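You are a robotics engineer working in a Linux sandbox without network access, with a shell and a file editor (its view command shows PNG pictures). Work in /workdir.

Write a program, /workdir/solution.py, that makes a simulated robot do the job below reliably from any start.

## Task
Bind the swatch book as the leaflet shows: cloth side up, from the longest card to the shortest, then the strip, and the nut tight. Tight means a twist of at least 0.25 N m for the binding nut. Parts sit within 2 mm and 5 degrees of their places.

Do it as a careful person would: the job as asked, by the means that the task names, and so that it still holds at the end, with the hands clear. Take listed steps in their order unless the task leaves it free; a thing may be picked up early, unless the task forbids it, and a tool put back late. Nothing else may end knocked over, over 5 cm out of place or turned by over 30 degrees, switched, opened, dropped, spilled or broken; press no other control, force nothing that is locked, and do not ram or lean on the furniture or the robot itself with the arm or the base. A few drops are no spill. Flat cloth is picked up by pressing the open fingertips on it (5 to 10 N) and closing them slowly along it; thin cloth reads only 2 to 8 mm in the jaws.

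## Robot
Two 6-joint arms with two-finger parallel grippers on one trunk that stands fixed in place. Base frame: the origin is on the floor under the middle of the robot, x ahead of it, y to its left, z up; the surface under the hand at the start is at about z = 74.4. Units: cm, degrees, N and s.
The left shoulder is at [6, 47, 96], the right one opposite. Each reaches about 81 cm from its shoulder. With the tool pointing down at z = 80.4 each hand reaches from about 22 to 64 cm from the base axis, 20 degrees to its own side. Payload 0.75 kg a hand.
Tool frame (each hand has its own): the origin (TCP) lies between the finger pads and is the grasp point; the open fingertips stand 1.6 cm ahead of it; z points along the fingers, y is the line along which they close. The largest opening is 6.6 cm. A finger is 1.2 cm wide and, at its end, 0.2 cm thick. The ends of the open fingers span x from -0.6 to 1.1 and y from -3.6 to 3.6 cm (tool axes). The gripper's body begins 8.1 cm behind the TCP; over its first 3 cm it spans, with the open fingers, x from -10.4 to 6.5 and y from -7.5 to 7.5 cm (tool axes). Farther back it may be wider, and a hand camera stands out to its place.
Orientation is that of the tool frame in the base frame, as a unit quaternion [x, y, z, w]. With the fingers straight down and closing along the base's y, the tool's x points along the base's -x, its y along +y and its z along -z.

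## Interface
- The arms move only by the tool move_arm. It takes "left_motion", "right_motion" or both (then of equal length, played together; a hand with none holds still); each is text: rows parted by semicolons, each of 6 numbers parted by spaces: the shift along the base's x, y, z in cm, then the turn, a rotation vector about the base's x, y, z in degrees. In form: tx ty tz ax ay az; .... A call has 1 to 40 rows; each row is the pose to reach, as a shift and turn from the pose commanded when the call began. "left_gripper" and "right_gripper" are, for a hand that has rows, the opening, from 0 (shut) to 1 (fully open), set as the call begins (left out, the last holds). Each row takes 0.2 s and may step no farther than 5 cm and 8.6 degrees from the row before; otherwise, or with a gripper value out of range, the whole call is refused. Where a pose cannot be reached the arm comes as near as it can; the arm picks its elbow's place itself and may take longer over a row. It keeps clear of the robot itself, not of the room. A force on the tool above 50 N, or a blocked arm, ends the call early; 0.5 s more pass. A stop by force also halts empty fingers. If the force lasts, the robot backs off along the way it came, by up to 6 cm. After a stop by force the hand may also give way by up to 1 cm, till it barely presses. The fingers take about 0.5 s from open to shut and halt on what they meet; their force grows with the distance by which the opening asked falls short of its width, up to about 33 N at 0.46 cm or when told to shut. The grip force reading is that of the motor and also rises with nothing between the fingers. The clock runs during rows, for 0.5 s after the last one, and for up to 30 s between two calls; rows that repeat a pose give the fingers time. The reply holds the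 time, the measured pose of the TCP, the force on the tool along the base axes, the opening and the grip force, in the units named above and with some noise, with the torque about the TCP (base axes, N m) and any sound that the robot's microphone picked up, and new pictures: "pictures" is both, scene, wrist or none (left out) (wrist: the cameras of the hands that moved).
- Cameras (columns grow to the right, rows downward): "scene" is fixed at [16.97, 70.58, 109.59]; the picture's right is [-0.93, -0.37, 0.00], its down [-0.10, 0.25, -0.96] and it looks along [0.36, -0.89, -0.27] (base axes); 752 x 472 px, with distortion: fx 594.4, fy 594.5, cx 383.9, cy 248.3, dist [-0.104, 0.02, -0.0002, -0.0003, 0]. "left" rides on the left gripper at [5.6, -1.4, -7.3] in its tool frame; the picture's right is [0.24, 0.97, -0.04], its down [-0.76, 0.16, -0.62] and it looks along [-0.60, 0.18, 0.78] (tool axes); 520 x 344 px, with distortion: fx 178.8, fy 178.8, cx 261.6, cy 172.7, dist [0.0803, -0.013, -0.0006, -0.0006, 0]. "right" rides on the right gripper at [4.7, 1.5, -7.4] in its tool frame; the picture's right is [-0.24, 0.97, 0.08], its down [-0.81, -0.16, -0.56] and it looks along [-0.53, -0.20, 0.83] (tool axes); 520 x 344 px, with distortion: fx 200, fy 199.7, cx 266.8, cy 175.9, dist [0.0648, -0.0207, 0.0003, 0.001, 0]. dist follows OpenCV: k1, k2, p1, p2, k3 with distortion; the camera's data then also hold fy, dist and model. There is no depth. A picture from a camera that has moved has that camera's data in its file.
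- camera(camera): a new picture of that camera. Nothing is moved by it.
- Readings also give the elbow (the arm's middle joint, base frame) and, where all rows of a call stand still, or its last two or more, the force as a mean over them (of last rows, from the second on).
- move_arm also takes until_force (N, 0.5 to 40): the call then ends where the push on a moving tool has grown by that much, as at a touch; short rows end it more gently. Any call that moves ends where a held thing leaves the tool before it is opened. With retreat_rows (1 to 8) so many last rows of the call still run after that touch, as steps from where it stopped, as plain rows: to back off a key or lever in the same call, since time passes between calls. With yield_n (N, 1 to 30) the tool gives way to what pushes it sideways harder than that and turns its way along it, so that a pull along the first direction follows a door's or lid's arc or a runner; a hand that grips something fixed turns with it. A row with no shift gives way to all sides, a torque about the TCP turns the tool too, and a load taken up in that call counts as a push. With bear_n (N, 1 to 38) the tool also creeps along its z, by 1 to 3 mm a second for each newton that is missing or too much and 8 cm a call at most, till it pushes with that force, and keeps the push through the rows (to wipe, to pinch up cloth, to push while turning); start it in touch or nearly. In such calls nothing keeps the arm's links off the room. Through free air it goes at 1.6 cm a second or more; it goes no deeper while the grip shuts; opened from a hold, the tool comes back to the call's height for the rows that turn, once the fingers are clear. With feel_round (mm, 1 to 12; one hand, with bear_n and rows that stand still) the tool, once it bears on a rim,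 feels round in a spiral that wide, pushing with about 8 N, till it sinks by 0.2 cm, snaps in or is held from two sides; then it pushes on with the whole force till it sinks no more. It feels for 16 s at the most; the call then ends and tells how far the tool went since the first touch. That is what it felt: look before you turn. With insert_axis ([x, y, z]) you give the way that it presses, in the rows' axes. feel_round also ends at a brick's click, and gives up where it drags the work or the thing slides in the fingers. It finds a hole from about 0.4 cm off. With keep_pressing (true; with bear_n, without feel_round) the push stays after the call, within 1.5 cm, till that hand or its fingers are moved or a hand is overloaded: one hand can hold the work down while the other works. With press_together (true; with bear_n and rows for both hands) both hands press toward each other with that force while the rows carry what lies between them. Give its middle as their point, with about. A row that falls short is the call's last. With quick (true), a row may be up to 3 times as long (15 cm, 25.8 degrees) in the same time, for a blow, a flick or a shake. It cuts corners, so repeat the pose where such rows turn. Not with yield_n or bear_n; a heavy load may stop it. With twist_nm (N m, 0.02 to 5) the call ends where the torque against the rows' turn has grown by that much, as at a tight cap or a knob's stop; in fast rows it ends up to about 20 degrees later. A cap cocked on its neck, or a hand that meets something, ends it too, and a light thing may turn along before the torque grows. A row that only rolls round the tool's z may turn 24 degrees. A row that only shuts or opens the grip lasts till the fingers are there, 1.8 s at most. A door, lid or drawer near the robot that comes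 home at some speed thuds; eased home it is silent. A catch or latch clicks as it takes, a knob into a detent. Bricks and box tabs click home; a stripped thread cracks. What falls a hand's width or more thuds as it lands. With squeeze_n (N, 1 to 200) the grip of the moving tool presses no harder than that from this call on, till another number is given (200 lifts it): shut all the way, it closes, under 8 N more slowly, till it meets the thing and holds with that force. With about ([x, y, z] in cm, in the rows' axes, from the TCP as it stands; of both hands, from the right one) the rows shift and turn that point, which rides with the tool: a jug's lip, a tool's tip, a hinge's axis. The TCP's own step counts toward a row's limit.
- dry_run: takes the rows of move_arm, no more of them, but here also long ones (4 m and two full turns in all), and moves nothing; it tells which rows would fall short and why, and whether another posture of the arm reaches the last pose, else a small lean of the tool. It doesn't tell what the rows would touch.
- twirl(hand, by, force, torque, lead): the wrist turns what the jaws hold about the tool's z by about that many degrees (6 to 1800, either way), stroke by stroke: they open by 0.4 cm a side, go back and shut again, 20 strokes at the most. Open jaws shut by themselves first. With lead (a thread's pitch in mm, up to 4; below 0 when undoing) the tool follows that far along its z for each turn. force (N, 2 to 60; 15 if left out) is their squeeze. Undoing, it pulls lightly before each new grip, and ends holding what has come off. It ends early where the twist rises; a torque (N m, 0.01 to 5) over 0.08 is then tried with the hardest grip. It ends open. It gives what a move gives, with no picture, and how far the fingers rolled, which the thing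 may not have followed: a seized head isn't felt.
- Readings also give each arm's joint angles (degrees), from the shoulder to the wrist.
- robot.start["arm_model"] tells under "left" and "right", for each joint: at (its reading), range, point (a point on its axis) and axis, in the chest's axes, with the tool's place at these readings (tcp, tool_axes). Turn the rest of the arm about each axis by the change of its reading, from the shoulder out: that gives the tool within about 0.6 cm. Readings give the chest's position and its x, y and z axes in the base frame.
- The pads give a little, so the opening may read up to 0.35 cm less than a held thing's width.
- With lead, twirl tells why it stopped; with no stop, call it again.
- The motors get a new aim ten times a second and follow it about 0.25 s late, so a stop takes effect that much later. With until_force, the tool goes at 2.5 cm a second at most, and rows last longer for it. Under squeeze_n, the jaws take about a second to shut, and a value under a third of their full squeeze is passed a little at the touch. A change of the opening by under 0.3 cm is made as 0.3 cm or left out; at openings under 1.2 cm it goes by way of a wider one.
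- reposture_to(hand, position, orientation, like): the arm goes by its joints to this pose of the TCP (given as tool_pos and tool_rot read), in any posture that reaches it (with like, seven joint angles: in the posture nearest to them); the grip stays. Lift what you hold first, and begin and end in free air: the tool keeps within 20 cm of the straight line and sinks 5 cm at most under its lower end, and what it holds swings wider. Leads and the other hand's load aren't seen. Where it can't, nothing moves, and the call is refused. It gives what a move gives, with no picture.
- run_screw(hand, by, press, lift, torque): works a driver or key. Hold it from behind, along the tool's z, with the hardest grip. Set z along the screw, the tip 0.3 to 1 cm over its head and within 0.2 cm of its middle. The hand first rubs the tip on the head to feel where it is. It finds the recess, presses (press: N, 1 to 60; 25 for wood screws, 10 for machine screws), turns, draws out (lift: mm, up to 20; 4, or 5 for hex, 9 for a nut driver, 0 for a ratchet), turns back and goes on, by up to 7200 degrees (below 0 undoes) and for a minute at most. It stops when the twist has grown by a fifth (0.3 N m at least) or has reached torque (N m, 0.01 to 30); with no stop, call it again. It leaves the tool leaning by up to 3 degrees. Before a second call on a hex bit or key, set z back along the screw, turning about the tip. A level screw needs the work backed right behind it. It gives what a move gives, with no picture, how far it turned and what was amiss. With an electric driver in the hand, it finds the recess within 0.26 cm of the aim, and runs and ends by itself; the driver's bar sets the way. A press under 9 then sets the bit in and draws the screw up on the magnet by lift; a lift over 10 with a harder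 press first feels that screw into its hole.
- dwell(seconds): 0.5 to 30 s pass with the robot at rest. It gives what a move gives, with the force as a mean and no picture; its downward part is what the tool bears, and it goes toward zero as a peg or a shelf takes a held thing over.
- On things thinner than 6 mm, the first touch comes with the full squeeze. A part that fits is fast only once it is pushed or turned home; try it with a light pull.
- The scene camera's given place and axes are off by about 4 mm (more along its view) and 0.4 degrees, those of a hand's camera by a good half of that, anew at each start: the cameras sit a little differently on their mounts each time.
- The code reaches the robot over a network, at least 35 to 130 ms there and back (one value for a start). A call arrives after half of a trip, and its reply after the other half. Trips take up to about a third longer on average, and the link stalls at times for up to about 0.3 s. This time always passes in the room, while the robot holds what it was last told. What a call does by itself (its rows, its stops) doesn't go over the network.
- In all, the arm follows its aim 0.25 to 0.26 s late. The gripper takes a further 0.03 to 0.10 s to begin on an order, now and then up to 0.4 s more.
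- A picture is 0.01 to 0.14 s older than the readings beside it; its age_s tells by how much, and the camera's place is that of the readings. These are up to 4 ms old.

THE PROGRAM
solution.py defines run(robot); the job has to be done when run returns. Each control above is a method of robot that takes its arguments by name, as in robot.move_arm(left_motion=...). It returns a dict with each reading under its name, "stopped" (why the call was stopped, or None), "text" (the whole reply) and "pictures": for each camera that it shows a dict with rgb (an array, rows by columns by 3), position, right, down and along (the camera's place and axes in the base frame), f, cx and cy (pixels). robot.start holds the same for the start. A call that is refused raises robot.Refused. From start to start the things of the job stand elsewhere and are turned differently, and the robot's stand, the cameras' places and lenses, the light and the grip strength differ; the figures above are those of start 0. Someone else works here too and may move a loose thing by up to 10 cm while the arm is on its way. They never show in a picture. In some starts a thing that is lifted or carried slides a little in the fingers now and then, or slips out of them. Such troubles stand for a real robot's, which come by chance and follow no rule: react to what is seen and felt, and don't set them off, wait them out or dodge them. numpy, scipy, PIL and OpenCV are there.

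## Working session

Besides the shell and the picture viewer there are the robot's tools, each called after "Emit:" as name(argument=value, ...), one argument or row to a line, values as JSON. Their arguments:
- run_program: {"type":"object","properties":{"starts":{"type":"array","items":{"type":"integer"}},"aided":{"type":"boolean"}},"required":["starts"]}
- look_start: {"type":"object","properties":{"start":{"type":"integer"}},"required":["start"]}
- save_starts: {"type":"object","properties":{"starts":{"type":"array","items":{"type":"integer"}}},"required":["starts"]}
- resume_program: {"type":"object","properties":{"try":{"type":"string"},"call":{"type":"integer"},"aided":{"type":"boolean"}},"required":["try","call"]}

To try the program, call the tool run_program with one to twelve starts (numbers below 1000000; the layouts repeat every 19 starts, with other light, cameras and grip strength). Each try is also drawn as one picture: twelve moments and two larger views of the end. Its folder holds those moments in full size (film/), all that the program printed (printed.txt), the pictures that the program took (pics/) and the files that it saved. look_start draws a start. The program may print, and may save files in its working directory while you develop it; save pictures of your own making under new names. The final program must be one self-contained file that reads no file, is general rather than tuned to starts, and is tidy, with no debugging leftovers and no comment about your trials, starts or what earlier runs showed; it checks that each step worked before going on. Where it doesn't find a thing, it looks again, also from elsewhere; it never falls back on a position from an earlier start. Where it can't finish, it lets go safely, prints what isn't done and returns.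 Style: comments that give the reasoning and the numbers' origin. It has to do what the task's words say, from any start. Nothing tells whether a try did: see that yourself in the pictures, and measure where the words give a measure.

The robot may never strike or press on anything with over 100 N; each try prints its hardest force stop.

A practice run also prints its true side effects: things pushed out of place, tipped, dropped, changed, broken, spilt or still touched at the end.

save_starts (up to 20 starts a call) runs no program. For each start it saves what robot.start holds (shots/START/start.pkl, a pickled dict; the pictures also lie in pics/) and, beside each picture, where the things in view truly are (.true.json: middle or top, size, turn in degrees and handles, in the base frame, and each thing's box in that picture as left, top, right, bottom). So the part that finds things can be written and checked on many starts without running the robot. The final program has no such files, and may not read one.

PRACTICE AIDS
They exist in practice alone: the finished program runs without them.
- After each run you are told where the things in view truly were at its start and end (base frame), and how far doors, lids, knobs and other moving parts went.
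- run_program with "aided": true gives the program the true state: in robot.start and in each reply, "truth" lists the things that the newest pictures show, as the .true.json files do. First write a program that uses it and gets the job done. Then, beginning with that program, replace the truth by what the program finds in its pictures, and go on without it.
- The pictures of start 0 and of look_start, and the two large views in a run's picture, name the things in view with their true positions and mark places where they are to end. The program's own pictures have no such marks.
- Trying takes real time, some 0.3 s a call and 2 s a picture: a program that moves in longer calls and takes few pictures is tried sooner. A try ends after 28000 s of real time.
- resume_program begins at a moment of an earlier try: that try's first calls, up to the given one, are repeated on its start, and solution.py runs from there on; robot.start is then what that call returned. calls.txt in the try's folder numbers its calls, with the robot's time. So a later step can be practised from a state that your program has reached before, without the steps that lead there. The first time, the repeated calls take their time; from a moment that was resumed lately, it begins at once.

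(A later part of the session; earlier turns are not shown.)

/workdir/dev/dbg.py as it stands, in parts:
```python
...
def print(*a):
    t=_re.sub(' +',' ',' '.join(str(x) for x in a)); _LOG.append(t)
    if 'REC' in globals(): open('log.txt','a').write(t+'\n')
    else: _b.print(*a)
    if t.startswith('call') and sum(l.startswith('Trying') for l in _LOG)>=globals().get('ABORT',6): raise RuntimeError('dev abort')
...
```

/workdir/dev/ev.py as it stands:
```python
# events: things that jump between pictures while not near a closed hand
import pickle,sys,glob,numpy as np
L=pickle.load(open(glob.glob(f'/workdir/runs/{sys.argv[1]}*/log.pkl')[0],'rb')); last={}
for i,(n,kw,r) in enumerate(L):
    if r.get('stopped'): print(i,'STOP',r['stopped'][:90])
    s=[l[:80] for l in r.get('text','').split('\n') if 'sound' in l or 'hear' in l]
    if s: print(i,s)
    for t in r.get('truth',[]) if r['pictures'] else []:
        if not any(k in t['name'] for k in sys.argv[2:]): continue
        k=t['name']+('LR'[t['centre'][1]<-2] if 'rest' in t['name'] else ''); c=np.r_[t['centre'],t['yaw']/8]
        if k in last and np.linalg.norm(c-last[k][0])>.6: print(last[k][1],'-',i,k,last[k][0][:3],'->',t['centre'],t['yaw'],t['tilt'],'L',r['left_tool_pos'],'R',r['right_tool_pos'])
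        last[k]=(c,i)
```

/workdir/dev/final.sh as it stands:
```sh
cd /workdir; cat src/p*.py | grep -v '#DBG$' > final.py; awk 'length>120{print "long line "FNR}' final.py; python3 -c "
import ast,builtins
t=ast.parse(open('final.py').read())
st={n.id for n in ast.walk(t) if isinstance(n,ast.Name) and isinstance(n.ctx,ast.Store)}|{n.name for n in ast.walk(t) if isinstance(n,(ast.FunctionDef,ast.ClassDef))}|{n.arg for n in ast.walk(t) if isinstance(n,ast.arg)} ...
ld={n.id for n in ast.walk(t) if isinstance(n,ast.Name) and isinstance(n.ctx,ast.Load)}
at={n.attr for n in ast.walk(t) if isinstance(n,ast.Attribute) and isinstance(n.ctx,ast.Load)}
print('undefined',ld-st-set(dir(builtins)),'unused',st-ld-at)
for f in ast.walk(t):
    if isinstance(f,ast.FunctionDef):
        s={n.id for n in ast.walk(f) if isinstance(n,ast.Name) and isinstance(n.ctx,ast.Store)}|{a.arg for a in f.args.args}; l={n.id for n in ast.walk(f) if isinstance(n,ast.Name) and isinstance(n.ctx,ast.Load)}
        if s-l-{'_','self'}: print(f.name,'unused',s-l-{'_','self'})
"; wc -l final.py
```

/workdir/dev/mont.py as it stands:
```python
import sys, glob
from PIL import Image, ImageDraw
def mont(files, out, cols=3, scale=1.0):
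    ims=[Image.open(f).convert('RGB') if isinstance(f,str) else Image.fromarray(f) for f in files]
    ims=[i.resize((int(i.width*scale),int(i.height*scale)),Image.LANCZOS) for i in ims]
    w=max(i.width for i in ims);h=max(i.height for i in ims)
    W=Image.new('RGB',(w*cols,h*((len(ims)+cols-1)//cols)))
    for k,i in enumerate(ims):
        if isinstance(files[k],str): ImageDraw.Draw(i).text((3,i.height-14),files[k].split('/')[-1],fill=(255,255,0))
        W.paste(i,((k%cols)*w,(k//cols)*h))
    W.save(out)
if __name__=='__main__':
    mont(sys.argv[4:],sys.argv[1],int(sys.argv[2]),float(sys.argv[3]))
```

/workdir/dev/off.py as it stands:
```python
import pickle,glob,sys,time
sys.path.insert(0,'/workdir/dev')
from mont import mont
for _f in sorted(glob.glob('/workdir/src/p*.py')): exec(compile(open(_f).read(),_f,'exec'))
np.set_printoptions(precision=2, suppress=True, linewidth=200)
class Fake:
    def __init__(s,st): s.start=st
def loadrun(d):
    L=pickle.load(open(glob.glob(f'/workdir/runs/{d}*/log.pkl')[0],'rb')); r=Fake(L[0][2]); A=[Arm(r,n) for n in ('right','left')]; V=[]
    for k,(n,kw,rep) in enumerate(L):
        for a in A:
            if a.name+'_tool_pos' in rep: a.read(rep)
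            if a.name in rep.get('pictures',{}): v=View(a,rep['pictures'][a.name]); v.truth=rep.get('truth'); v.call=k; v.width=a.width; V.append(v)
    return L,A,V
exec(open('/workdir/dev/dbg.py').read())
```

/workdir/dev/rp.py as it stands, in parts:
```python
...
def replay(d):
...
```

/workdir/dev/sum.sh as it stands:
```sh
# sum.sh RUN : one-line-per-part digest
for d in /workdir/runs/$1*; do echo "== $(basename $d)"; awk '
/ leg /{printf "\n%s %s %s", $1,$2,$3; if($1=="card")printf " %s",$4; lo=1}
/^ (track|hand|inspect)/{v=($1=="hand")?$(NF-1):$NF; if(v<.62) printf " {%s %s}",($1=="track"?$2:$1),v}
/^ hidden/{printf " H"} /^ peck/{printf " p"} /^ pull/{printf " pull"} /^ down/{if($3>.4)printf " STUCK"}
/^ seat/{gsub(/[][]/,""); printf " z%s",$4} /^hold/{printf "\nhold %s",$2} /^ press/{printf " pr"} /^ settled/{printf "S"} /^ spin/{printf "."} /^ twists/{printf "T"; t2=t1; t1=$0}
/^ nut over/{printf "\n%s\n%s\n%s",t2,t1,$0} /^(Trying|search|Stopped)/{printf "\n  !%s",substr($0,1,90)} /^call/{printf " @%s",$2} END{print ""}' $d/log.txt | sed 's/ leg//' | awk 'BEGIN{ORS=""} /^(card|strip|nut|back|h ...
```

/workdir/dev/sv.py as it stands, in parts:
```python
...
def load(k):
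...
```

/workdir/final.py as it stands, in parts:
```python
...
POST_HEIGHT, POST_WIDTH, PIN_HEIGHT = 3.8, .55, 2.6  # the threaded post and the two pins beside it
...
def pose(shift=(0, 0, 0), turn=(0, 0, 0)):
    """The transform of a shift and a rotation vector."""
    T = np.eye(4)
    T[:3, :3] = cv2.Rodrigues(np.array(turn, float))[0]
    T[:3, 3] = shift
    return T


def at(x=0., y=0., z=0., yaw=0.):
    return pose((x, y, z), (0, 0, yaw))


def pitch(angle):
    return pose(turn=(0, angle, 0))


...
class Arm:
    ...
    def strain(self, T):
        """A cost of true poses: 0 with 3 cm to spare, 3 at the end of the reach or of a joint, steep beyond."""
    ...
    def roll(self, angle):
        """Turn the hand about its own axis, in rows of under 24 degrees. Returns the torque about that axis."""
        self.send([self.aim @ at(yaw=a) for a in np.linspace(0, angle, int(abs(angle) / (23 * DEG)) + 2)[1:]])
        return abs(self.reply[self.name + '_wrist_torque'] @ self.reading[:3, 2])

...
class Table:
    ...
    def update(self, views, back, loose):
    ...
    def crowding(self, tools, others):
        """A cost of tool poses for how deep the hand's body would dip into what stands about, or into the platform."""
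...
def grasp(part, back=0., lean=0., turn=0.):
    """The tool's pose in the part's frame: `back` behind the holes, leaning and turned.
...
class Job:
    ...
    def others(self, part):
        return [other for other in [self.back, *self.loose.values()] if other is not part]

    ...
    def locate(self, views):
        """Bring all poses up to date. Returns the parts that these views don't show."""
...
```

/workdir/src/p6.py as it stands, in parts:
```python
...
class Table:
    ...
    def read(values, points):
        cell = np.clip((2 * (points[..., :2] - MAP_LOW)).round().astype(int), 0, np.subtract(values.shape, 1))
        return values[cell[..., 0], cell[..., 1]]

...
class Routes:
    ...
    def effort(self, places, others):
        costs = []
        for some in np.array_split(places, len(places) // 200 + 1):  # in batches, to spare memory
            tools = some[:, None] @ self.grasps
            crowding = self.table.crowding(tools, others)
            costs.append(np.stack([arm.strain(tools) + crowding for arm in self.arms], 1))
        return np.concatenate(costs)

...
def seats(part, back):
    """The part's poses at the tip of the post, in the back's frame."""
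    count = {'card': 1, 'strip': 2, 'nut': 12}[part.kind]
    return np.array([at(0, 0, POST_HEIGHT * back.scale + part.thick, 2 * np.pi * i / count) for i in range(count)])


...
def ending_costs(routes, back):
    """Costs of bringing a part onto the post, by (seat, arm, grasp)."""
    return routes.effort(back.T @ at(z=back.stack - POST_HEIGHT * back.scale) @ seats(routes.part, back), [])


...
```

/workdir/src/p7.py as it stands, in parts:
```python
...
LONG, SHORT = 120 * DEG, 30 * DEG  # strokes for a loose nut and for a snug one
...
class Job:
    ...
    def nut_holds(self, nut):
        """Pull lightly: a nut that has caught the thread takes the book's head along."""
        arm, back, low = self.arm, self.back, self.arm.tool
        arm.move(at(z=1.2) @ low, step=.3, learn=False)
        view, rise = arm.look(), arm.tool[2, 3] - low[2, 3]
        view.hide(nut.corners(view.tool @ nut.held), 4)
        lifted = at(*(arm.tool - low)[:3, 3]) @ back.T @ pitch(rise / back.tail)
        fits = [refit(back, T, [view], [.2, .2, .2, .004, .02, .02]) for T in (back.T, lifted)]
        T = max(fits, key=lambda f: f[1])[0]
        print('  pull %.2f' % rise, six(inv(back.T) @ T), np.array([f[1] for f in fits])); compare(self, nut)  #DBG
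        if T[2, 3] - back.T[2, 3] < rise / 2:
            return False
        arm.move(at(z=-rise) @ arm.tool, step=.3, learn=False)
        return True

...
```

```bash
cd /workdir && cat dev/ed.py && python3 - <<'EOF'
def sub(f,a,b):
    s=open(f).read(); assert s.count(a)==1,(f,a,s.count(a)); open(f,'w').write(s.replace(a,b))
sub('src/p7.py','''        """Pull lightly: a nut that has caught the thread takes the book's head along."""
        arm, back, low = self.arm, self.back, self.arm.tool
''','''        """Start the thread with a short turn and pull lightly: a nut that has caught takes the book's head along."""
        self.arm.roll(SHORT)
        arm, back, low = self.arm, self.back, self.arm.tool
''')
sub('src/p6.py','''    """Costs of bringing a part onto the post, by (seat, arm, grasp)."""
    return routes.effort(back.T @ at(z=back.stack - POST_HEIGHT * back.scale) @ seats(routes.part, back), [])
''','''    """Costs of bringing a part onto the post, by (seat, arm, grasp). The nut is then turned on to its next seat."""
    costs = routes.effort(back.T @ at(z=back.stack - POST_HEIGHT * back.scale) @ seats(routes.part, back), [])
    return np.maximum(costs, np.roll(costs, 1, 0)) if routes.part.kind == 'nut' else costs
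''')
EOF
sh dev/mk.sh; sh dev/final.sh; awk '/^card 5 leg 5.1/{p=1} p' runs/038_start78/log.txt | grep -E "^(card| peck| true|Trying)" | head -34 | cut -c1-150
```

```text
def sub(f,a,b):
    f='/workdir/'+f; s=open(f).read(); assert s.count(a)==1,(f,a,s.count(a)); open(f,'w').write(s.replace(a,b))
def between(f,a,b,new):
    f='/workdir/'+f; s=open(f).read(); i=s.index(a); j=s.index(b,i); open(f,'w').write(s[:i]+new+s[j:])
undefined set() unused {'_'}
1846 final.py
card 5 leg 5.1 left [-0.26 0. 0.94 -0. 18. 0. ] False call 205
 peck [-0.15 0.18 -0.15] [-5.6, 6.7, 10.0]
 peck [-0.31 0.25 -0.16] [-2.4, 2.0, 17.1]
 true [0.27 0.1 4.11] seen [0.1 0.07 3.9 ] book [ 0.36 -0.34 0.02]
 peck [-0.09 0. -0.17] [-4.4, 7.6, 10.4]
 peck [-0.39 0.17 -0.16] [-2.9, 5.3, 13.5]
 true [ 0.26 -0.12 4.11] seen [-0.62 -0.08 3.81] book [-0.29 -0.07 0.11]
 peck [-0.03 0.07 -0.39] [0.1, -0.1, 7.7]
 peck [-0.13 0.09 -0.39] [-1.8, 4.4, 12.7]
 true [0.4 0.1 4.01] seen [0.01 0.03 3.59] book [ 0.34 -0.38 0.09]
 peck [ 0.2 0.03 -0.39] [-0.7, 1.9, 7.5]
 peck [ 0.11 0.03 -0.4 ] [-4.9, 5.9, 13.7]
 true [0.63 0.09 4.01] seen [ 0.24 -0.03 3.65] book [ 0.35 -0.4 0.04]
 peck [-0.2 -0.04 -0.36] [-2.6, 4.6, 7.2]
 peck [-0.42 0.09 -0.35] [-2.1, 2.6, 11.9]
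 true [ 0.26 -0.07 4.11] seen [-0.76 -0.12 3.69] book [-0.24 -0.15 0.03]
 peck [-0.25 -0.06 -0.33] [-2.8, 4.3, 7.8]
 peck [-0.55 0.11 -0.32] [-5.0, 7.9, 11.2]
 true [ 0.22 -0.05 4.11] seen [-0.91 -0.07 3.64] book [-0.29 -0.02 0.09]
 peck [-0.21 -0.04 -0.41] [-1.7, 1.7, 6.8]
 peck [-0.34 0.03 -0.41] [-4.7, 5.6, 12.5]
 true [0.18 0.04 4.11] seen [-0.2 -0.02 3.65] book [ 0.36 -0.35 0.04]
 peck [-0.1 -0.03 -0.39] [-0.2, 1.7, 6.9]
 peck [-0.24 0.09 -0.39] [-0.3, 1.8, 11.2]
 true [0.37 0.12 4.01] seen [-0.08 0.01 3.68] book [ 0.36 -0.33 0.04]
Trying again: the card 5 did not go onto the post
card 5 leg 0.0 left [-0.6 0. 0.9 -0. 0. 0. ] False call 360
 peck [-0.04 0.06 -0.43] [0.5, -0.5, 3.2]
 peck [-0.03 0. -0.85] [0.5, -1.1, 2.8]
 true [-0. 0.01 3.31] seen [ 0.05 -0.01 3.22] book [ 0.36 -0.32 0.04]
 true [-0.04 0.05 1.61] seen [-0.04 0.02 1.59] book [ 0.3 -0.36 0.06]
card 6 leg 0.0 left [-0.6 0. 0.9 -0. 0. 0. ] False call 394
 peck [-0.04 0.03 -0.44] [-0.2, 0.7, 2.1]
 peck [-0.06 0.02 -0.93] [0.9, -0.5, 3.4]
```

Emit:
run_program(
  starts=[75,72,80,81,82,83],
  aided=true,
)

```text
start 75: the program ran to its end; ended at 1080 s after 730 calls; force stops 0; side effects: none; picture: runs/043_start75/film.png
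truly, at the start (base frame, cm): swatch book back middle [32.5, -0.9, 75.3], turned 87.0 degrees; green satin swatch middle [48.5, -18.1, 75.0], turned 86.0 degrees; cream cotton swatch middle [29.3, 20.6, 75.0], turned 95.0 degrees; red satin swatch middle [50.0, -27.6, 75.0], turned 81.0 degrees; grey wool swatch middle [34.3, -25.7, 75.0], turned 80.0 degrees; purple lining swatch middle [45.6, 21.4, 75.0], turned -92.0 degrees; black crepe swatch middle [32.7, -17.0, 75.0], turned -103.0 degrees; binding strip middle [43.0, 12.8, 75.3], turned -84.0 degrees; binding nut middle [51.8, 5.0, 73.9], turned 95.0 degrees; card rest middle [42.8, -22.2, 74.0], turned -94.0 degrees; card rest middle [36.7, 16.5, 74.0], turned -84.0 degrees; orange tray middle [34.9, -43.5, 74.3], turned -104.0 degrees; jar lid middle [40.6, 34.0, 74.3], turned -130.0 degrees; nozzle slider middle [28.7, 38.6, 74.5], turned -43.0 degrees; leaflet middle [70.5, 1.8, 87.0], turned -87.0 degrees; chalk jar middle [36.2, 44.3, 75.6], turned -64.0 degrees
truly, at the end (base frame, cm): swatch book back middle [33.5, -3.0, 75.3], turned 120.0 degrees; green satin swatch middle [33.2, -3.3, 73.8], turned 120.0 degrees; cream cotton swatch middle [32.3, -3.8, 74.1], turned 120.0 degrees; red satin swatch middle [31.4, -4.4, 74.4], turned 120.0 degrees; grey wool swatch middle [30.5, -4.9, 74.8], turned 119.0 degrees; purple lining swatch middle [29.5, -5.4, 75.1], turned 120.0 degrees; black crepe swatch middle [28.6, -6.0, 75.4], turned 120.0 degrees; binding strip middle [26.8, -7.0, 76.0], turned 120.0 degrees; binding nut middle [26.8, -6.9, 77.1], turned 135.0 degrees; nozzle slider middle [28.7, 38.6, 74.5], turned -43.0 degrees; orange tray middle [34.9, -43.5, 74.3], turned -104.0 degrees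; jar lid middle [40.6, 34.0, 74.3], turned -130.0 degrees; puffer bulb middle [42.9, 45.3, 76.0], turned -37.0 degrees; card rest middle [36.7, 16.5, 74.0], turned -84.0 degrees; card rest middle [42.8, -22.2, 74.0], turned -94.0 degrees; tension nut middle [26.2, -59.5, 73.9], turned -145.0 degrees
VERDICT ok ['the fingers did not get down beside the card 1', 'stopped in row 6 (right hand): the held thing '] ['The swatch book is bound.']

start 72: the program ran to its end; ended at 1043 s after 722 calls; force stops 0; side effects: none; picture: runs/043_start72/film.png
truly, at the start (base frame, cm): swatch book back middle [39.6, 6.5, 75.9], turned -92.0 degrees; green satin swatch middle [50.7, -3.2, 75.7], turned -74.0 degrees; cream cotton swatch middle [37.7, 23.8, 75.7], turned -86.0 degrees; red satin swatch middle [54.1, -11.1, 75.7], turned -89.0 degrees; grey wool swatch middle [38.2, -13.7, 75.7], turned -74.0 degrees; purple lining swatch middle [54.6, 25.7, 75.7], turned 92.0 degrees; black crepe swatch middle [35.0, -5.7, 75.7], turned 87.0 degrees; binding strip middle [52.7, 17.6, 75.9], turned -10.0 degrees; binding nut middle [31.5, -12.2, 75.1], turned 148.0 degrees; card rest middle [46.0, -8.3, 74.8], turned -81.0 degrees; orange tray middle [41.7, -27.6, 75.3], turned -144.0 degrees; card rest middle [45.0, 20.2, 74.8], turned -82.0 degrees; tension nut middle [35.5, -43.0, 74.7], turned -77.0 degrees; jar lid middle [41.1, 42.8, 75.2], turned -31.0 degrees
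truly, at the end (base frame, cm): swatch book back middle [37.7, 3.3, 75.9], turned 100.0 degrees; green satin swatch middle [37.4, 3.3, 74.6], turned 100.0 degrees; cream cotton swatch middle [36.4, 3.2, 74.9], turned 101.0 degrees; red satin swatch middle [35.5, 2.9, 75.2], turned 100.0 degrees; grey wool swatch middle [34.6, 2.8, 75.4], turned 100.0 degrees; purple lining swatch middle [33.7, 2.6, 75.7], turned 101.0 degrees; black crepe swatch middle [32.8, 2.4, 76.0], turned 100.0 degrees; binding strip middle [31.0, 2.1, 76.5], turned 100.0 degrees; binding nut middle [31.0, 2.1, 77.5], turned -138.0 degrees; tension nut middle [35.5, -43.0, 74.7], turned -77.0 degrees; orange tray middle [41.7, -27.6, 75.3], turned -144.0 degrees; chalk jar middle [45.4, 47.6, 76.5], turned -50.0 degrees; card rest middle [45.1, 20.2, 74.8], turned -82.0 degrees; bobbin winder middle [49.0, -54.5, 78.7], turned -117.0 degrees; card rest middle [46.0, -8.4, 74.8], turned -80.0 degrees; puffer bulb middle [57.3, 46.4, 76.9], turned -62.0 degrees
VERDICT ok ['the fingers did not get down beside the nut'] ['The swatch book is bound.']

start 80: the program ran to its end; ended at 973 s after 660 calls; force stops 0; side effects: none; picture: runs/043_start80/film.png
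truly, at the start (base frame, cm): swatch book back middle [46.1, -11.9, 76.0], turned -108.0 degrees; green satin swatch middle [59.6, 2.5, 75.8], turned 73.0 degrees; cream cotton swatch middle [40.0, -20.3, 75.8], turned -107.0 degrees; red satin swatch middle [58.9, -7.4, 75.8], turned -108.0 degrees; grey wool swatch middle [44.2, -2.5, 75.8], turned -109.0 degrees; purple lining swatch middle [55.5, -23.9, 75.8], turned 85.0 degrees; black crepe swatch middle [44.9, 7.0, 75.8], turned 64.0 degrees; binding strip middle [51.9, -31.3, 76.1], turned 173.0 degrees; binding nut middle [42.4, -41.7, 74.7], turned 174.0 degrees; card rest middle [45.5, -26.3, 74.8], turned -104.0 degrees; card rest middle [53.5, -0.5, 74.8], turned -108.0 degrees; orange tray middle [41.3, -52.2, 75.3], turned -84.0 degrees; chalk jar middle [49.3, 26.4, 76.4], turned -57.0 degrees; jar lid middle [54.5, 22.5, 75.2], turned -52.0 degrees
truly, at the end (base frame, cm): swatch book back middle [33.1, -3.8, 76.0], turned -3.0 degrees; green satin swatch middle [33.1, -3.5, 74.6], turned -3.0 degrees; cream cotton swatch middle [33.2, -2.5, 74.9], turned -3.0 degrees; red satin swatch middle [33.3, -1.6, 75.2], turned -3.0 degrees; grey wool swatch middle [33.3, -0.7, 75.5], turned -3.0 degrees; purple lining swatch middle [33.3, 0.2, 75.7], turned -3.0 degrees; black crepe swatch middle [33.4, 1.2, 76.0], turned -3.0 degrees; binding strip middle [33.4, 3.1, 76.5], turned 177.0 degrees; binding nut middle [33.5, 3.1, 77.6], turned 174.0 degrees; card rest middle [45.5, -26.3, 74.8], turned -104.0 degrees; orange tray middle [41.3, -52.2, 75.3], turned -84.0 degrees; chalk jar middle [49.3, 26.4, 76.4], turned -57.0 degrees; tension nut middle [26.3, -66.5, 74.7], turned -47.0 degrees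; jar lid middle [54.5, 22.5, 75.2], turned -52.0 degrees
VERDICT ok ['stopped in row 6 (left hand): the held thing l'] ['The swatch book is bound.']

start 81: the program ran to its end; ended at 854 s after 464 calls; force stops 0; side effects: none; picture: runs/043_start81/film.png
truly, at the start (base frame, cm): swatch book back middle [43.4, -12.8, 76.7], turned -75.0 degrees; green satin swatch middle [55.2, 8.8, 76.2], turned 57.0 degrees; cream cotton swatch middle [41.6, -25.0, 76.2], turned -104.0 degrees; red satin swatch middle [50.9, 0.5, 76.2], turned -127.0 degrees; grey wool swatch middle [39.8, 10.1, 76.2], turned -138.0 degrees; purple lining swatch middle [57.0, -26.4, 76.2], turned 94.0 degrees; black crepe swatch middle [43.4, 18.8, 76.2], turned -138.0 degrees; binding strip middle [52.2, -34.2, 76.4], turned -152.0 degrees; binding nut middle [30.2, -24.0, 75.2], turned -13.0 degrees; card rest middle [48.0, -30.0, 75.2], turned -96.0 degrees; card rest middle [48.6, 8.7, 75.2], turned -130.0 degrees; orange tray middle [37.8, -52.5, 75.7], turned -107.0 degrees; jar lid middle [48.0, 26.3, 75.7], turned -108.0 degrees; leaflet middle [80.2, -19.1, 88.4], turned -108.0 degrees; puffer bulb middle [61.8, 22.9, 77.4], turned -125.0 degrees; nozzle slider middle [43.5, 34.9, 75.8], turned -95.0 degrees
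truly, at the end (base frame, cm): swatch book back middle [37.8, -8.3, 76.7], turned 9.0 degrees; green satin swatch middle [37.7, -7.9, 75.2], turned 9.0 degrees; cream cotton swatch middle [37.6, -6.9, 75.5], turned 10.0 degrees; red satin swatch middle [63.6, -1.0, 76.2], turned -87.0 degrees; grey wool swatch middle [50.6, 16.3, 76.2], turned -135.0 degrees; purple lining swatch middle [57.1, -26.4, 76.2], turned 94.0 degrees; black crepe swatch middle [55.2, 23.0, 76.2], turned -150.0 degrees; binding strip middle [52.2, -34.2, 76.4], turned -152.0 degrees; binding nut middle [30.2, -24.0, 75.2], turned -13.0 degrees; nozzle slider middle [43.5, 34.9, 75.8], turned -95.0 degrees; orange tray middle [37.8, -52.5, 75.7], turned -107.0 degrees; card rest middle [48.0, -30.0, 75.2], turned -96.0 degrees; jar lid middle [49.3, 27.7, 75.7], turned -98.0 degrees; tension nut middle [30.0, -65.9, 75.3], turned -52.0 degrees; chalk jar middle [58.2, 35.1, 76.9], turned -111.0 degrees; puffer bulb middle [61.8, 22.9, 77.4], turned -125.0 degrees
VERDICT  red OFF  grey OFF  purple OFF  black OFF  strip OFF  nut OFF  ['the card 1 is not where it was', 'the card 3 is out of reach', 'the card 3 is out of reach', 'the card 3 is out of reach', 'the card 3 is out of reach'] ['Stopped: dev abort. Not done: card 3, card 4, card 5, card 6, strip, nut, tightening.']

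start 82: the program ran to its end; ended at 834 s after 598 calls; force stops 0; side effects: none; picture: runs/043_start82/film.png
truly, at the start (base frame, cm): swatch book back middle [47.3, -3.1, 75.2], turned -67.0 degrees; green satin swatch middle [51.9, 19.0, 74.7], turned 93.0 degrees; cream cotton swatch middle [39.5, -20.4, 74.7], turned 89.0 degrees; red satin swatch middle [53.0, 9.5, 74.7], turned 99.0 degrees; grey wool swatch middle [39.2, 8.9, 74.7], turned 102.0 degrees; purple lining swatch middle [54.5, -19.8, 74.7], turned -81.0 degrees; black crepe swatch middle [37.4, 19.0, 74.7], turned 81.0 degrees; binding strip middle [52.3, -28.4, 74.9], turned -124.0 degrees; binding nut middle [57.4, -27.8, 75.3], turned -36.0 degrees; card rest middle [46.7, 14.0, 73.8], turned -90.0 degrees; jar lid middle [46.7, 31.6, 74.3], turned -40.0 degrees; puffer bulb middle [52.9, 30.7, 76.0], turned -95.0 degrees; nozzle slider middle [34.9, 35.1, 74.4], turned -80.0 degrees; chalk jar middle [51.9, 41.1, 75.5], turned -90.0 degrees; card rest middle [46.2, -24.6, 73.8], turned -87.0 degrees
truly, at the end (base frame, cm): swatch book back middle [42.8, -4.3, 75.2], turned 75.0 degrees; green satin swatch middle [42.5, -4.0, 73.7], turned 76.0 degrees; cream cotton swatch middle [41.5, -3.8, 74.0], turned 76.0 degrees; red satin swatch middle [40.4, -3.6, 74.3], turned 76.0 degrees; grey wool swatch middle [39.4, -3.3, 74.7], turned 76.0 degrees; purple lining swatch middle [38.4, -3.0, 75.0], turned 76.0 degrees; black crepe swatch middle [37.4, -2.8, 75.3], turned 76.0 degrees; binding strip middle [35.3, -2.3, 75.9], turned -105.0 degrees; binding nut middle [35.3, -2.3, 77.0], turned -148.0 degrees; nozzle slider middle [34.9, 35.1, 74.4],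 turned -80.0 degrees; jar lid middle [46.7, 31.6, 74.3], turned -40.0 degrees; card rest middle [46.2, -24.6, 73.8], turned -87.0 degrees; tension nut middle [34.0, -58.9, 73.8], turned -124.0 degrees; puffer bulb middle [52.9, 30.7, 76.0], turned -95.0 degrees; chalk jar middle [51.9, 41.1, 75.5], turned -90.0 degrees; orange tray middle [50.9, -45.4, 74.3], turned -123.0 degrees
VERDICT ok [] ['The swatch book is bound.']

start 83: the program ran to its end; ended at 879 s after 627 calls; force stops 0; side effects: none; picture: runs/043_start83/film.png
truly, at the start (base frame, cm): swatch book back middle [48.2, -7.9, 75.6], turned -88.0 degrees; green satin swatch middle [55.9, 17.0, 75.2], turned -79.0 degrees; cream cotton swatch middle [44.5, -23.2, 75.2], turned -89.0 degrees; red satin swatch middle [58.8, 8.1, 75.2], turned -84.0 degrees; grey wool swatch middle [44.3, 6.3, 75.2], turned -90.0 degrees; purple lining swatch middle [59.5, -22.2, 75.2], turned 101.0 degrees; black crepe swatch middle [41.6, 15.4, 75.2], turned 94.0 degrees; binding strip middle [56.7, -31.8, 75.5], turned -87.0 degrees; binding nut middle [32.3, -0.2, 74.2], turned -177.0 degrees; card rest middle [51.6, 12.1, 74.3], turned -84.0 degrees; jar lid middle [50.8, 25.6, 74.7], turned -69.0 degrees; chalk jar middle [50.5, 34.5, 76.0], turned -119.0 degrees; nozzle slider middle [39.0, 38.1, 74.9], turned -34.0 degrees; card rest middle [51.1, -27.3, 74.3], turned -87.0 degrees; puffer bulb middle [60.6, 30.9, 76.4], turned -31.0 degrees
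truly, at the end (base frame, cm): swatch book back middle [38.8, -8.3, 75.6], turned -6.0 degrees; green satin swatch middle [39.0, -8.0, 74.1], turned -5.0 degrees; cream cotton swatch middle [39.0, -7.0, 74.4], turned -5.0 degrees; red satin swatch middle [39.1, -5.9, 74.8], turned -5.0 degrees; grey wool swatch middle [39.0, -4.9, 75.1], turned -6.0 degrees; purple lining swatch middle [39.1, -3.9, 75.4], turned -6.0 degrees; black crepe swatch middle [39.3, -2.9, 75.7], turned -6.0 degrees; binding strip middle [39.5, -0.9, 76.2], turned 174.0 degrees; binding nut middle [39.5, -0.9, 77.3], turned 130.0 degrees; nozzle slider middle [39.0, 38.1, 74.9], turned -34.0 degrees; chalk jar middle [50.5, 34.5, 76.0], turned -119.0 degrees; jar lid middle [50.8, 25.6, 74.7], turned -69.0 degrees; card rest middle [51.1, -27.3, 74.3], turned -87.0 degrees; orange tray middle [48.6, -49.3, 74.8], turned -90.0 degrees; hem marker foot middle [50.8, 51.2, 76.1], turned -90.0 degrees; card rest middle [51.6, 12.1, 74.3], turned -84.0 degrees
VERDICT ok [] ['The swatch book is bound.']
```

```bash
cd /workdir; sh dev/sum.sh 043 | cut -c1-700; python3 dev/ev.py 043_start81 rest swatch | head -12 | cut -c1-140; cat dev/rp.py; grep -h "^search" runs/0[234]*/log.txt | wc -l
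```

```text
== 043_start72
 | back 0.0 | card 1 4.6 {hand 0.61} | card 1 0.0 p p p z0.06 | card 2 0.0 p z0.03 | card 3 4.3 | card 3 0.0 {hand 0.59} p z0.05 | card 4 0.0 p z-0.03 | card 5 0.0 p z0.06 | card 6 0.0 p z0.14 | strip 0.0 p z0.17 | nut 0.0
  !Trying again: the fingers did not get down beside the nut @401 | nut 0.0 p p pull z0.37 | hold 0.6 pr pr pr prS.S..........S...S.S.......STTST
 twists [0.34 0.34 0.33 0.46] 2.17 angle before 214
 twists [0.29 0.21 0.16 0.42 0.38] 2.16 angle before 232
 nut over strip -0.37
== 043_start75
 | back 0.0 | card 1 0.0
  !Trying again: the fingers did not get down beside the card 1 @83 | card 1 4.5 | card 1 0.0
  !Trying again: stopped in row 6 (right hand): the held thing left the tool; the commanded p @175
  !search card 1 [ 40.79 -9.05 73.5 -0. -0. -156.32] 0.65 | card 1 0.0 p z0.1 | card 2 3.1 p p H z0.04 | card 3 0.0 {hand 0.60} p z0.13 | card 4 0.0 p p z0.07 | card 5 0.1 p p z-0. | card 6 0.0 p p z0.1 | strip 0.1 p z0.16 | nut 5.7 | nut 0.3 p p pull z0.86 | hold 0.0 pr pr pr prS......S.... {back 0.57}. {back 0.61}.. {back 0.60}. {back 0.59}. {back 0.61}. {back 0.56}. {back 0.51}S. {back 0.53}ST {back 0.52}T {back 0.52}T
 twists [0.3 0.32 0.39 0.52] 2.52 angle before 324
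 twists [0.2 0.28 0.41 0.49] 2.5 angle before 340
 nut over strip -0.14
== 043_start80
 | back 0.0 | card 1 3.8
  !Trying again: stopped in row 6 (left hand): the held thing left the tool; the commanded po @83
  !search card 1 [ 53.47 4.79 75.98 0. 0. 162.2 ] 0.90 | card 1 3.4 p p p p p p p z0.04 | card 2 0.0 p z0.02 | card 3 7.8 | card 3 0.0 p z0.05 | card 4 1.9 p z0.07 | card 5 0.0 p p z0.03 | card 6 0.0 p z0.1 | strip 0.0 p p z0.06 | nut 0.0 p pull z0.16 | hold 0.3 prS.......S.........STTT
 twists [0.41 0.37] 2.23 angle before 171
 twists [0.39 0.37] 2.23 angle before 179
 nut over strip -0.13
== 043_start81
 | back 0.1 {hand 0.24} | card 1 0.0 {card 0.10}
  !Trying again: the card 1 is not where it was @82
  !search back [ 36.04 0.17 74.65 0. -0. 100.09] 0.34
  !search card 1 [ 59.1 16.43 76.74 0. 0. 135.16] 0.77
  !search card 3 [68.91 -0.27 76.58 0. 0. 3.34] 0.84
  !search card 4 [ 53.74 13.6 76.54 0. 0. -45.5 ] 0.90
  !search card 6 [ 56.01 21.61 76.71 0. 0. -59.62] 0.88 | card 1 2.3 {back 0.52} p p z0.13 | card 2 0.0 p p z0.17 | card 3 173.1
  !Trying again: the card 3 is out of reach @222 | card 3 171.9
  !Trying again: the card 3 is out of reach @279 | card 3 172.3
  !Trying again: the card 3 is out of reach @339 | card 3 173.6
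  !Trying again: the card 3 is out of reach @400 | card 3 173.9
  !Trying again: the card 3 is out of reach @461
  !Stopped: dev abort. Not done: card 3, card 4, card 5, card 6, strip, nut, tightening.
== 043_start82
 | back 2.7 | card 1 0.1 {hand 0.61} p p z0.06 | card 2 0.0 p p p p p p p z0.04 | card 3 0.0 {hand 0.60} {hand 0.59} {hand 0.53} p {hand 0.59} z0.07 | card 4 0.0 p z0.06 | card 5 0.3 p p p p p p p z0.03 | card 6 0.0 p p z0.07 | strip 0.0 p z0.19 | nut 0.0 p pull z0.36 | hold 0.3 pr pr pr prS...S....S...S..S..S...STTSTT
 twists [0.34 0.36 0.46] 2.5 angle before 206
 twists [0.11 0.28 0.42 0.47] 2.5 angle before 216
 nut over strip -0.14
== 043_start83
 | back 1.4 | card 1 5.5 | card 1 0.6 p p z0.02 | card 2 0.1 p p z-0.04 | card 3 6.4 | card 3 0.7 p STUCK z-0.03 | card 4 1.1 p p z0.04 | card 5 0.1 p p z0.01 | card 6 0.3 p p p z0.12 | strip 0.0 p z0.09 | nut 0.0 p p pull z0.46 | hold 0.0 prS........S....S......STSTTT
 twists [0.36 0.43] 2.4 angle before 212
 twists [0.28 0.42 0.49] 2.4 angle before 220
 nut over strip 0.01
55 - 60 swatch book back [ 43.4 -12.8  76.7] -> [43.6, -12.7, 79.1] -76.0 15 L [24.35, 33.47, 95.93] R [50.3, -10.84, 82.5]
60 - 70 swatch book back [ 43.6 -12.7  79.1] -> [37.3, -7.4, 79.5] 10.0 17 L [24.35, 33.48, 95.93] R [36.04, -0.15, 83.39]
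60 - 70 green satin swatch [55.2  8.8 76.2] -> [64.5, 10.6, 76.2] 44.0 0 L [24.35, 33.48, 95.93] R [36.04, -0.15, 83.39]
60 - 70 red satin swatch [50.9  0.5 76.2] -> [63.6, -1.0, 76.2] -87.0 0 L [24.35, 33.48, 95.93] R [36.04, -0.15, 83.39]
60 - 70 grey wool swatch [39.8 10.1 76.2] -> [50.9, 16.2, 76.2] -136.0 0 L [24.35, 33.48, 95.93] R [36.04, -0.15, 83.39]
60 - 70 black crepe swatch [43.4 18.8 76.2] -> [55.2, 23.0, 76.2] -150.0 0 L [24.35, 33.48, 95.93] R [36.04, -0.15, 83.39]
60 - 70 card restL [48.6  8.7 75.2] -> [58.1, 11.9, 75.2] -143.0 0 L [24.35, 33.48, 95.93] R [36.04, -0.15, 83.39]
70 - 81 swatch book back [37.3 -7.4 79.5] -> [37.4, -7.8, 76.7] 10.0 0 L [49.24, 12.06, 82.76] R [24.68, -33.9, 96.8]
147 - 152 green satin swatch [64.5 10.6 76.2] -> [64.6, 10.7, 80.8] 44.0 0 L [59.43, 15.46, 81.6] R [24.57, -34.09, 96.68]
152 - 156 green satin swatch [64.6 10.7 80.8] -> [37.9, -11.3, 81.1] 10.0 1 L [36.23, -4.94, 81.83] R [24.56, -34.09, 96.68]
156 - 158 green satin swatch [ 37.9 -11.3  81.1] -> [37.8, -9.6, 79.3] 9.0 1 L [36.27, -3.18, 80.04] R [24.56, -34.09, 96.68]
158 - 165 green satin swatch [37.8 -9.6 79.3] -> [37.5, -8.0, 79.0] 10.0 1 L [35.81, -1.58, 79.8] R [24.56, -34.09, 96.68]
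# replay a logged run's set_up -> job (cached), views with calibration
from off import *
import os
class Replay:
    Refused=KeyError
    def __init__(s,L): s.L=L; s.k=0; s.start=L[0][2]; s.log=[]
    def __getattr__(s,n):
        if n.startswith('__'): raise AttributeError(n)
        def f(**kw):
            s.k+=1; assert s.L[s.k][0]==n,(s.k,n,s.L[s.k][0]); return s.L[s.k][2]
        return f
def replay(d):
    L=pickle.load(open(glob.glob(f'/workdir/runs/{d}*/log.pkl')[0],'rb')); f=f'/workdir/v/job_{d}.pkl'
    job=Job(Replay(L))
    if not os.path.exists(f):
        job.set_up(); pickle.dump(([(a.errors,a.balance) for a in job.arms],job.back.__dict__,{k:p.__dict__ for k,p in job.loose.items()},job.table.__dict__),open(f,'wb'))
    E,b,lo,tb=pickle.load(open(f,'rb'))
    def mk(d): p=Part('back',1,None); p.__dict__.update(d); return p
    for a,e in zip(job.arms,E): a.errors,a.balance=e
    job.back=mk(b); job.loose={k:mk(v) for k,v in lo.items()}; job.table=Table.__new__(Table); job.table.__dict__.update(tb)
    def views(lo=0,hi=10**9):
        T={}
        for k,(n,kw,rep) in enumerate(L[:hi]):
            for t in rep.get('truth',[]): T[t['name']]=t
            if k<lo: continue
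            for a in job.arms:
                if a.name+'_tool_pos' in rep: a.read(rep)
                if a.name in rep.get('pictures',{}):
                    v=View(a,rep['pictures'][a.name]); v.call=k; v.width=a.width; v.raw=dict(T)
                    v.truth={p.name:p for p in truth_parts(list(T.values())).values()} if T else None
                    yield v
    return job,views
def draw(v,parts,tag='',S=1.5):
    im=cv2.resize(v.rgb,None,fx=S,fy=S,interpolation=cv2.INTER_CUBIC)
    for p in parts:
        E=p.edges(apply(inv(p.T),v.eye)); E=E[v.sees(apply(p.T,E[:,:3]))]; X,_,miss,w=find_edges(v,p.T,E,2)
        for u,ok in zip(((v.project(X)+.5)*S).astype(int),w*(abs(miss)<1)): cv2.circle(im,tuple(map(int,u)),1,(int(255*(1-ok)),int(255*ok),0),-1)
    cv2.putText(im,str(tag),(5,im.shape[0]-10),0,.7,(255,255,0),2); return im
def bind(job,n=8):
    back=job.back
    for n in ORDER[:n]:
        p=job.loose[n]; p.height=p.thick+((POST_HEIGHT-CATCH)*back.scale if n=='nut' else back.stack); back.layers.append(p)
95
```

View /workdir/runs/043_start81/film.png

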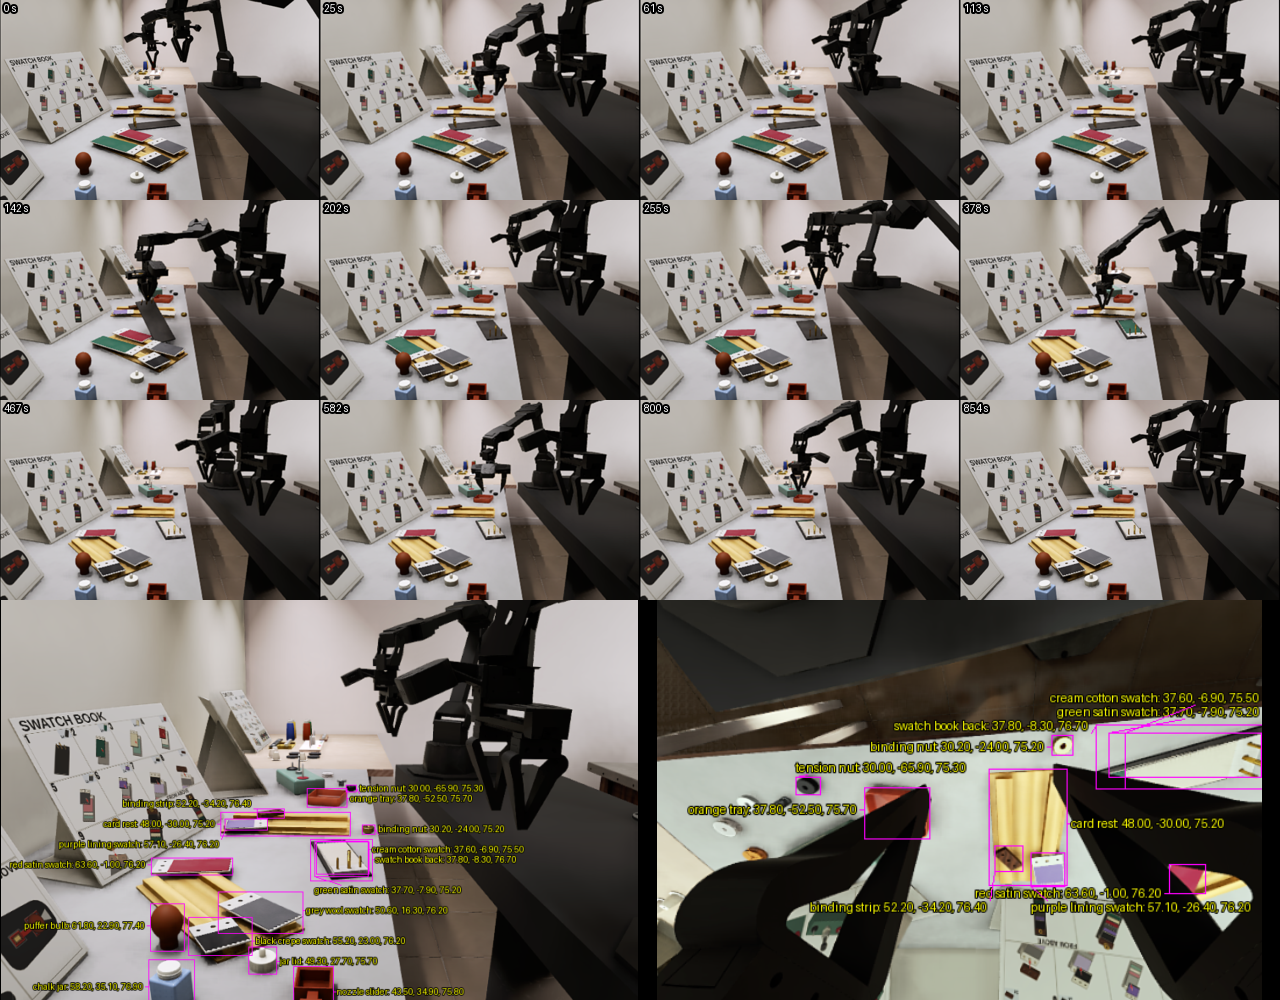

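```bash
cd /workdir && grep -l "is not where it was" runs/0[234]*/log.txt | while read f; do echo $f $(grep -m2 "is not where it was" $f | cut -c15-40); done; cat dev/sv.py dev/off.py | head -50; ls /tmp/cal_*.pkl | wc -l
```

```text
runs/024_start0/log.txt the back is not where it w
runs/025_start0/log.txt the back is not where it w
runs/026_start0/log.txt the card 5 is not where it the back is not where it w
runs/026_start3/log.txt the back is not where it w the back is not where it w
runs/026_start7/log.txt the back is not where it w the nut is not where it wa
runs/027_start2/log.txt the back is not where it w
runs/027_start4/log.txt the back is not where it w the back is not where it w
runs/029_start11/log.txt the back is not where it w
runs/030_start14/log.txt the back is not where it w
runs/030_start3/log.txt the back is not where it w the back is not where it w
runs/032_start59/log.txt the back is not where it w
runs/032_start62/log.txt the back is not where it w
runs/032_start67/log.txt the nut is not where it wa the back is not where it w
runs/032_start68/log.txt the card 1 is not where it the card 3 is not where it
runs/034_start59/log.txt the back is not where it w
runs/043_start81/log.txt the card 1 is not where it
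from off import *
import os
from lay import layout
def load(k):
    L,A,V=loadrun('02?_start%d'%(k+38)); f='/workdir/v/cal_%d.pkl'%k
    if not os.path.exists(f):
        sh=[find_fingers(a,[v for v in V if v.arm is a]) for a in A]; P=calibrate(A,V,match_views(V,76))
        pickle.dump(([a.errors for a in A],P,sh),open(f,'wb'))
    E,P,sh=pickle.load(open(f,'rb'))
    for a,e in zip(A,E): a.errors=e
    for v in V: v.place()
    T={}
    for n,kw,r in L:
        for t in r.get('truth',[]): T[t['name'],tuple(t['centre'])]=t
    load.things=list(T.values()); load.sh=sh
    return A,V,truth_parts(load.things),P
if __name__=='__main__':
    ims=[]
    for k in range(19):
        t0=time.time(); A,V,T,P=load(k); tz=T['back'].T[2,3]-T['back'].thick
        E=np.array([fit(p.T,p.edges,V,[1,1,.5,.01,.01,.1,.03])[0][:3,3]-p.T[:3,3] for p in T.values()])
        print(k,len(P),'%.2f'%(np.median(P[:,2])-tz),np.array(load.sh),E.mean(0),E.std(0),'%.1fs'%(time.time()-t0))
        g=grid(MAP_LOW,MAP_HIGH,tz+E[:,2].mean(),3)
        C=np.array([np.where(v.sees(g)[...,None],v.colours(g),np.nan) for v in V]); ims.append(np.nan_to_num(np.nanmedian(C,0)).astype(np.uint8)[::-1,::-1])
    mont(ims,'/workdir/v/a.png',4)
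import pickle,glob,sys,time
sys.path.insert(0,'/workdir/dev')
from mont import mont
for _f in sorted(glob.glob('/workdir/src/p*.py')): exec(compile(open(_f).read(),_f,'exec'))
np.set_printoptions(precision=2, suppress=True, linewidth=200)
class Fake:
    def __init__(s,st): s.start=st
def loadrun(d):
    L=pickle.load(open(glob.glob(f'/workdir/runs/{d}*/log.pkl')[0],'rb')); r=Fake(L[0][2]); A=[Arm(r,n) for n in ('right','left')]; V=[]
    for k,(n,kw,rep) in enumerate(L):
        for a in A:
            if a.name+'_tool_pos' in rep: a.read(rep)
            if a.name in rep.get('pictures',{}): v=View(a,rep['pictures'][a.name]); v.truth=rep.get('truth'); v.call=k; v.width=a.width; V.append(v)
    return L,A,V
exec(open('/workdir/dev/dbg.py').read())
0ls: cannot access '/tmp/cal_*.pkl': No such file or directory
```

```bash
cd /workdir/dev && cat > a61.py <<'EOF'
# how often is a part out of reach after a 10 cm shift, by grasp set
from sv import *
import collections
rng=np.random.default_rng(1); C=collections.defaultdict(list)
def gs(part,maxlean,sides):
    backs = np.linspace(.3, -part.tail - 1, 3) if part.kind == 'card' else [0]
    turns = {'card': (0, 180), 'strip': (0, 90, 180, 270), 'nut': range(0, 360, 30)}[part.kind]
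    return np.array([grasp(part,b,l*DEG,t*DEG)@pose(turn=(s*DEG,0,0)) for b in backs for l in range(-maxlean,maxlean+1,6) for t in turns for s in sides])
for k in range(19):
    A,V,T,P=load(k)
    for p in T.values():
        if p.kind=='back': continue
        moved=np.array([at(10*np.cos(a),10*np.sin(a))@p.T@at(yaw=rng.uniform(-.3,.3)) for a in np.arange(12)*np.pi/6])
        for name,G in (('36',gs(p,36,[0])),('48',gs(p,48,[0])),('54',gs(p,54,[0])),('36s10',gs(p,36,[0,10,-10])),('48s10',gs(p,48,[0,10,-10])),('48s16',gs(p,48,[0,16,-16]))):
            c=np.min([a.strain(moved[:,None]@G).min(1) for a in A],0)
            C[name,p.kind]+=list(c>50); C[name,'any',k].append(c>50)
for n in ('36','48','54','36s10','48s10','48s16'):
    print(n,[(kind,round(np.mean(C[n,kind]),3)) for kind in ('card','strip','nut')],'any',np.mean([np.any(C[n,'any',k],0) for k in range(19)]))
EOF
timeout 550 python3 a61.py
```

```text
36 [('card', np.float64(0.019)), ('strip', np.float64(0.018)), ('nut', np.float64(0.004))] any 0.11403508771929824
48 [('card', np.float64(0.013)), ('strip', np.float64(0.009)), ('nut', np.float64(0.0))] any 0.07894736842105263
54 [('card', np.float64(0.012)), ('strip', np.float64(0.009)), ('nut', np.float64(0.0))] any 0.07017543859649122
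36s10 [('card', np.float64(0.012)), ('strip', np.float64(0.004)), ('nut', np.float64(0.004))] any 0.07456140350877193
48s10 [('card', np.float64(0.004)), ('strip', np.float64(0.0)), ('nut', np.float64(0.0))] any 0.02631578947368421
48s16 [('card', np.float64(0.004)), ('strip', np.float64(0.0)), ('nut', np.float64(0.0))] any 0.021929824561403508
```

```bash
cd /workdir/dev; cat > a62.py <<'EOF'
from rp import *
job,views=replay('043_start81')
V=[v for v in views(224,280) if v.width>6.4]
for n in ('card 1','card 2'):
    p=job.loose.pop(n); p.height=p.thick+job.back.stack; job.back.layers.append(p)
job.back.T=V[-1].truth['back'].T
print([p.name for p in job.locate(V)]); job.table.update(V,job.back,job.others(job.back))
p=job.loose['card 3']; print(six(p.T),job.table.z)
pickle.dump((job.back.__dict__,{k:q.T for k,q in job.loose.items()},job.table.__dict__),open('/workdir/v/s81.pkl','wb'))
for b in (-p.tail-1,-p.tail-.5):
  for lean in (36,42,48,54):
    for side in (0,6,10):
        o=[]
        for a in job.arms:
          for turn in (0,180):
            G=np.array([at(-b,0,-.15,turn*DEG)@pose(turn=(s*side*DEG,0,0))@pitch(l*lean*DEG)@FLIP@at(-PAD,0,.55-TIP) for s in (1,-1) for l in (1,-1)])
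            c=a.strain(p.T@G); i=c.argmin(); o.append('%5.0f+%2.0f'%(c[i],job.table.crowding(p.T@G,job.others(p))[i]))
        print('%.1f'%b,lean,side,*o)
EOF
timeout 550 python3 a62.py
```

```text
back [(0.23, np.float64(1.078))]
search card 3 [68.82 -0.17 76.73  0.    0.    3.48] 0.84
search card 4 [ 53.45  13.76  76.61   0.     0.   -44.35] 0.87
search card 6 [ 56.02  21.61  76.61   0.     0.   -59.54] 0.83
[]
[68.82 -0.17 76.73  0.    0.    3.48] 74.2913673974623
11.1 36 0   256+ 0   241+ 0   262+ 0   246+ 0
11.1 36 6    55+ 0   104+ 0   263+ 0   248+ 0
11.1 36 10     1+ 0     1+ 0   239+ 0   262+ 0
11.1 42 0   144+ 0   190+ 0   324+ 0   306+ 0
11.1 42 6     1+ 0     2+ 0   324+ 0   306+ 0
11.1 42 10     0+ 0     0+ 0   127+ 0   146+ 0
11.1 48 0    50+ 0    67+ 0   397+ 0   376+ 0
11.1 48 6     0+ 0     1+ 0   249+ 0   263+ 0
11.1 48 10     0+ 0     0+ 0   103+ 0   103+ 0
11.1 54 0    25+ 4    27+ 0   478+ 4   455+ 0
11.1 54 6     1+ 4     0+ 0   244+ 4   240+ 0
11.1 54 10     0+ 5     0+ 0   131+ 5   118+ 0
11.6 36 0   257+ 0   241+ 0   262+ 0   247+ 0
11.6 36 6     3+ 0    31+ 0   263+ 0   248+ 0
11.6 36 10     0+ 0     1+ 0   157+ 0   201+ 0
11.6 42 0    78+ 0   115+ 0   325+ 0   307+ 0
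11.6 42 6     0+ 0     1+ 0   256+ 0   296+ 0
11.6 42 10     0+ 0     0+ 0    73+ 0    87+ 0
11.6 48 0     3+ 3    16+ 0   398+ 3   377+ 0
11.6 48 6     0+ 2     0+ 0   190+ 4   199+ 0
11.6 48 10     0+ 2     0+ 0    58+ 4    57+ 0
11.6 54 0     2+ 9     2+ 0   437+ 9   456+ 0
11.6 54 6     0+ 8     0+ 0   196+ 9   189+ 0
11.6 54 10     0+ 7     0+ 0    91+10    78+ 0
```

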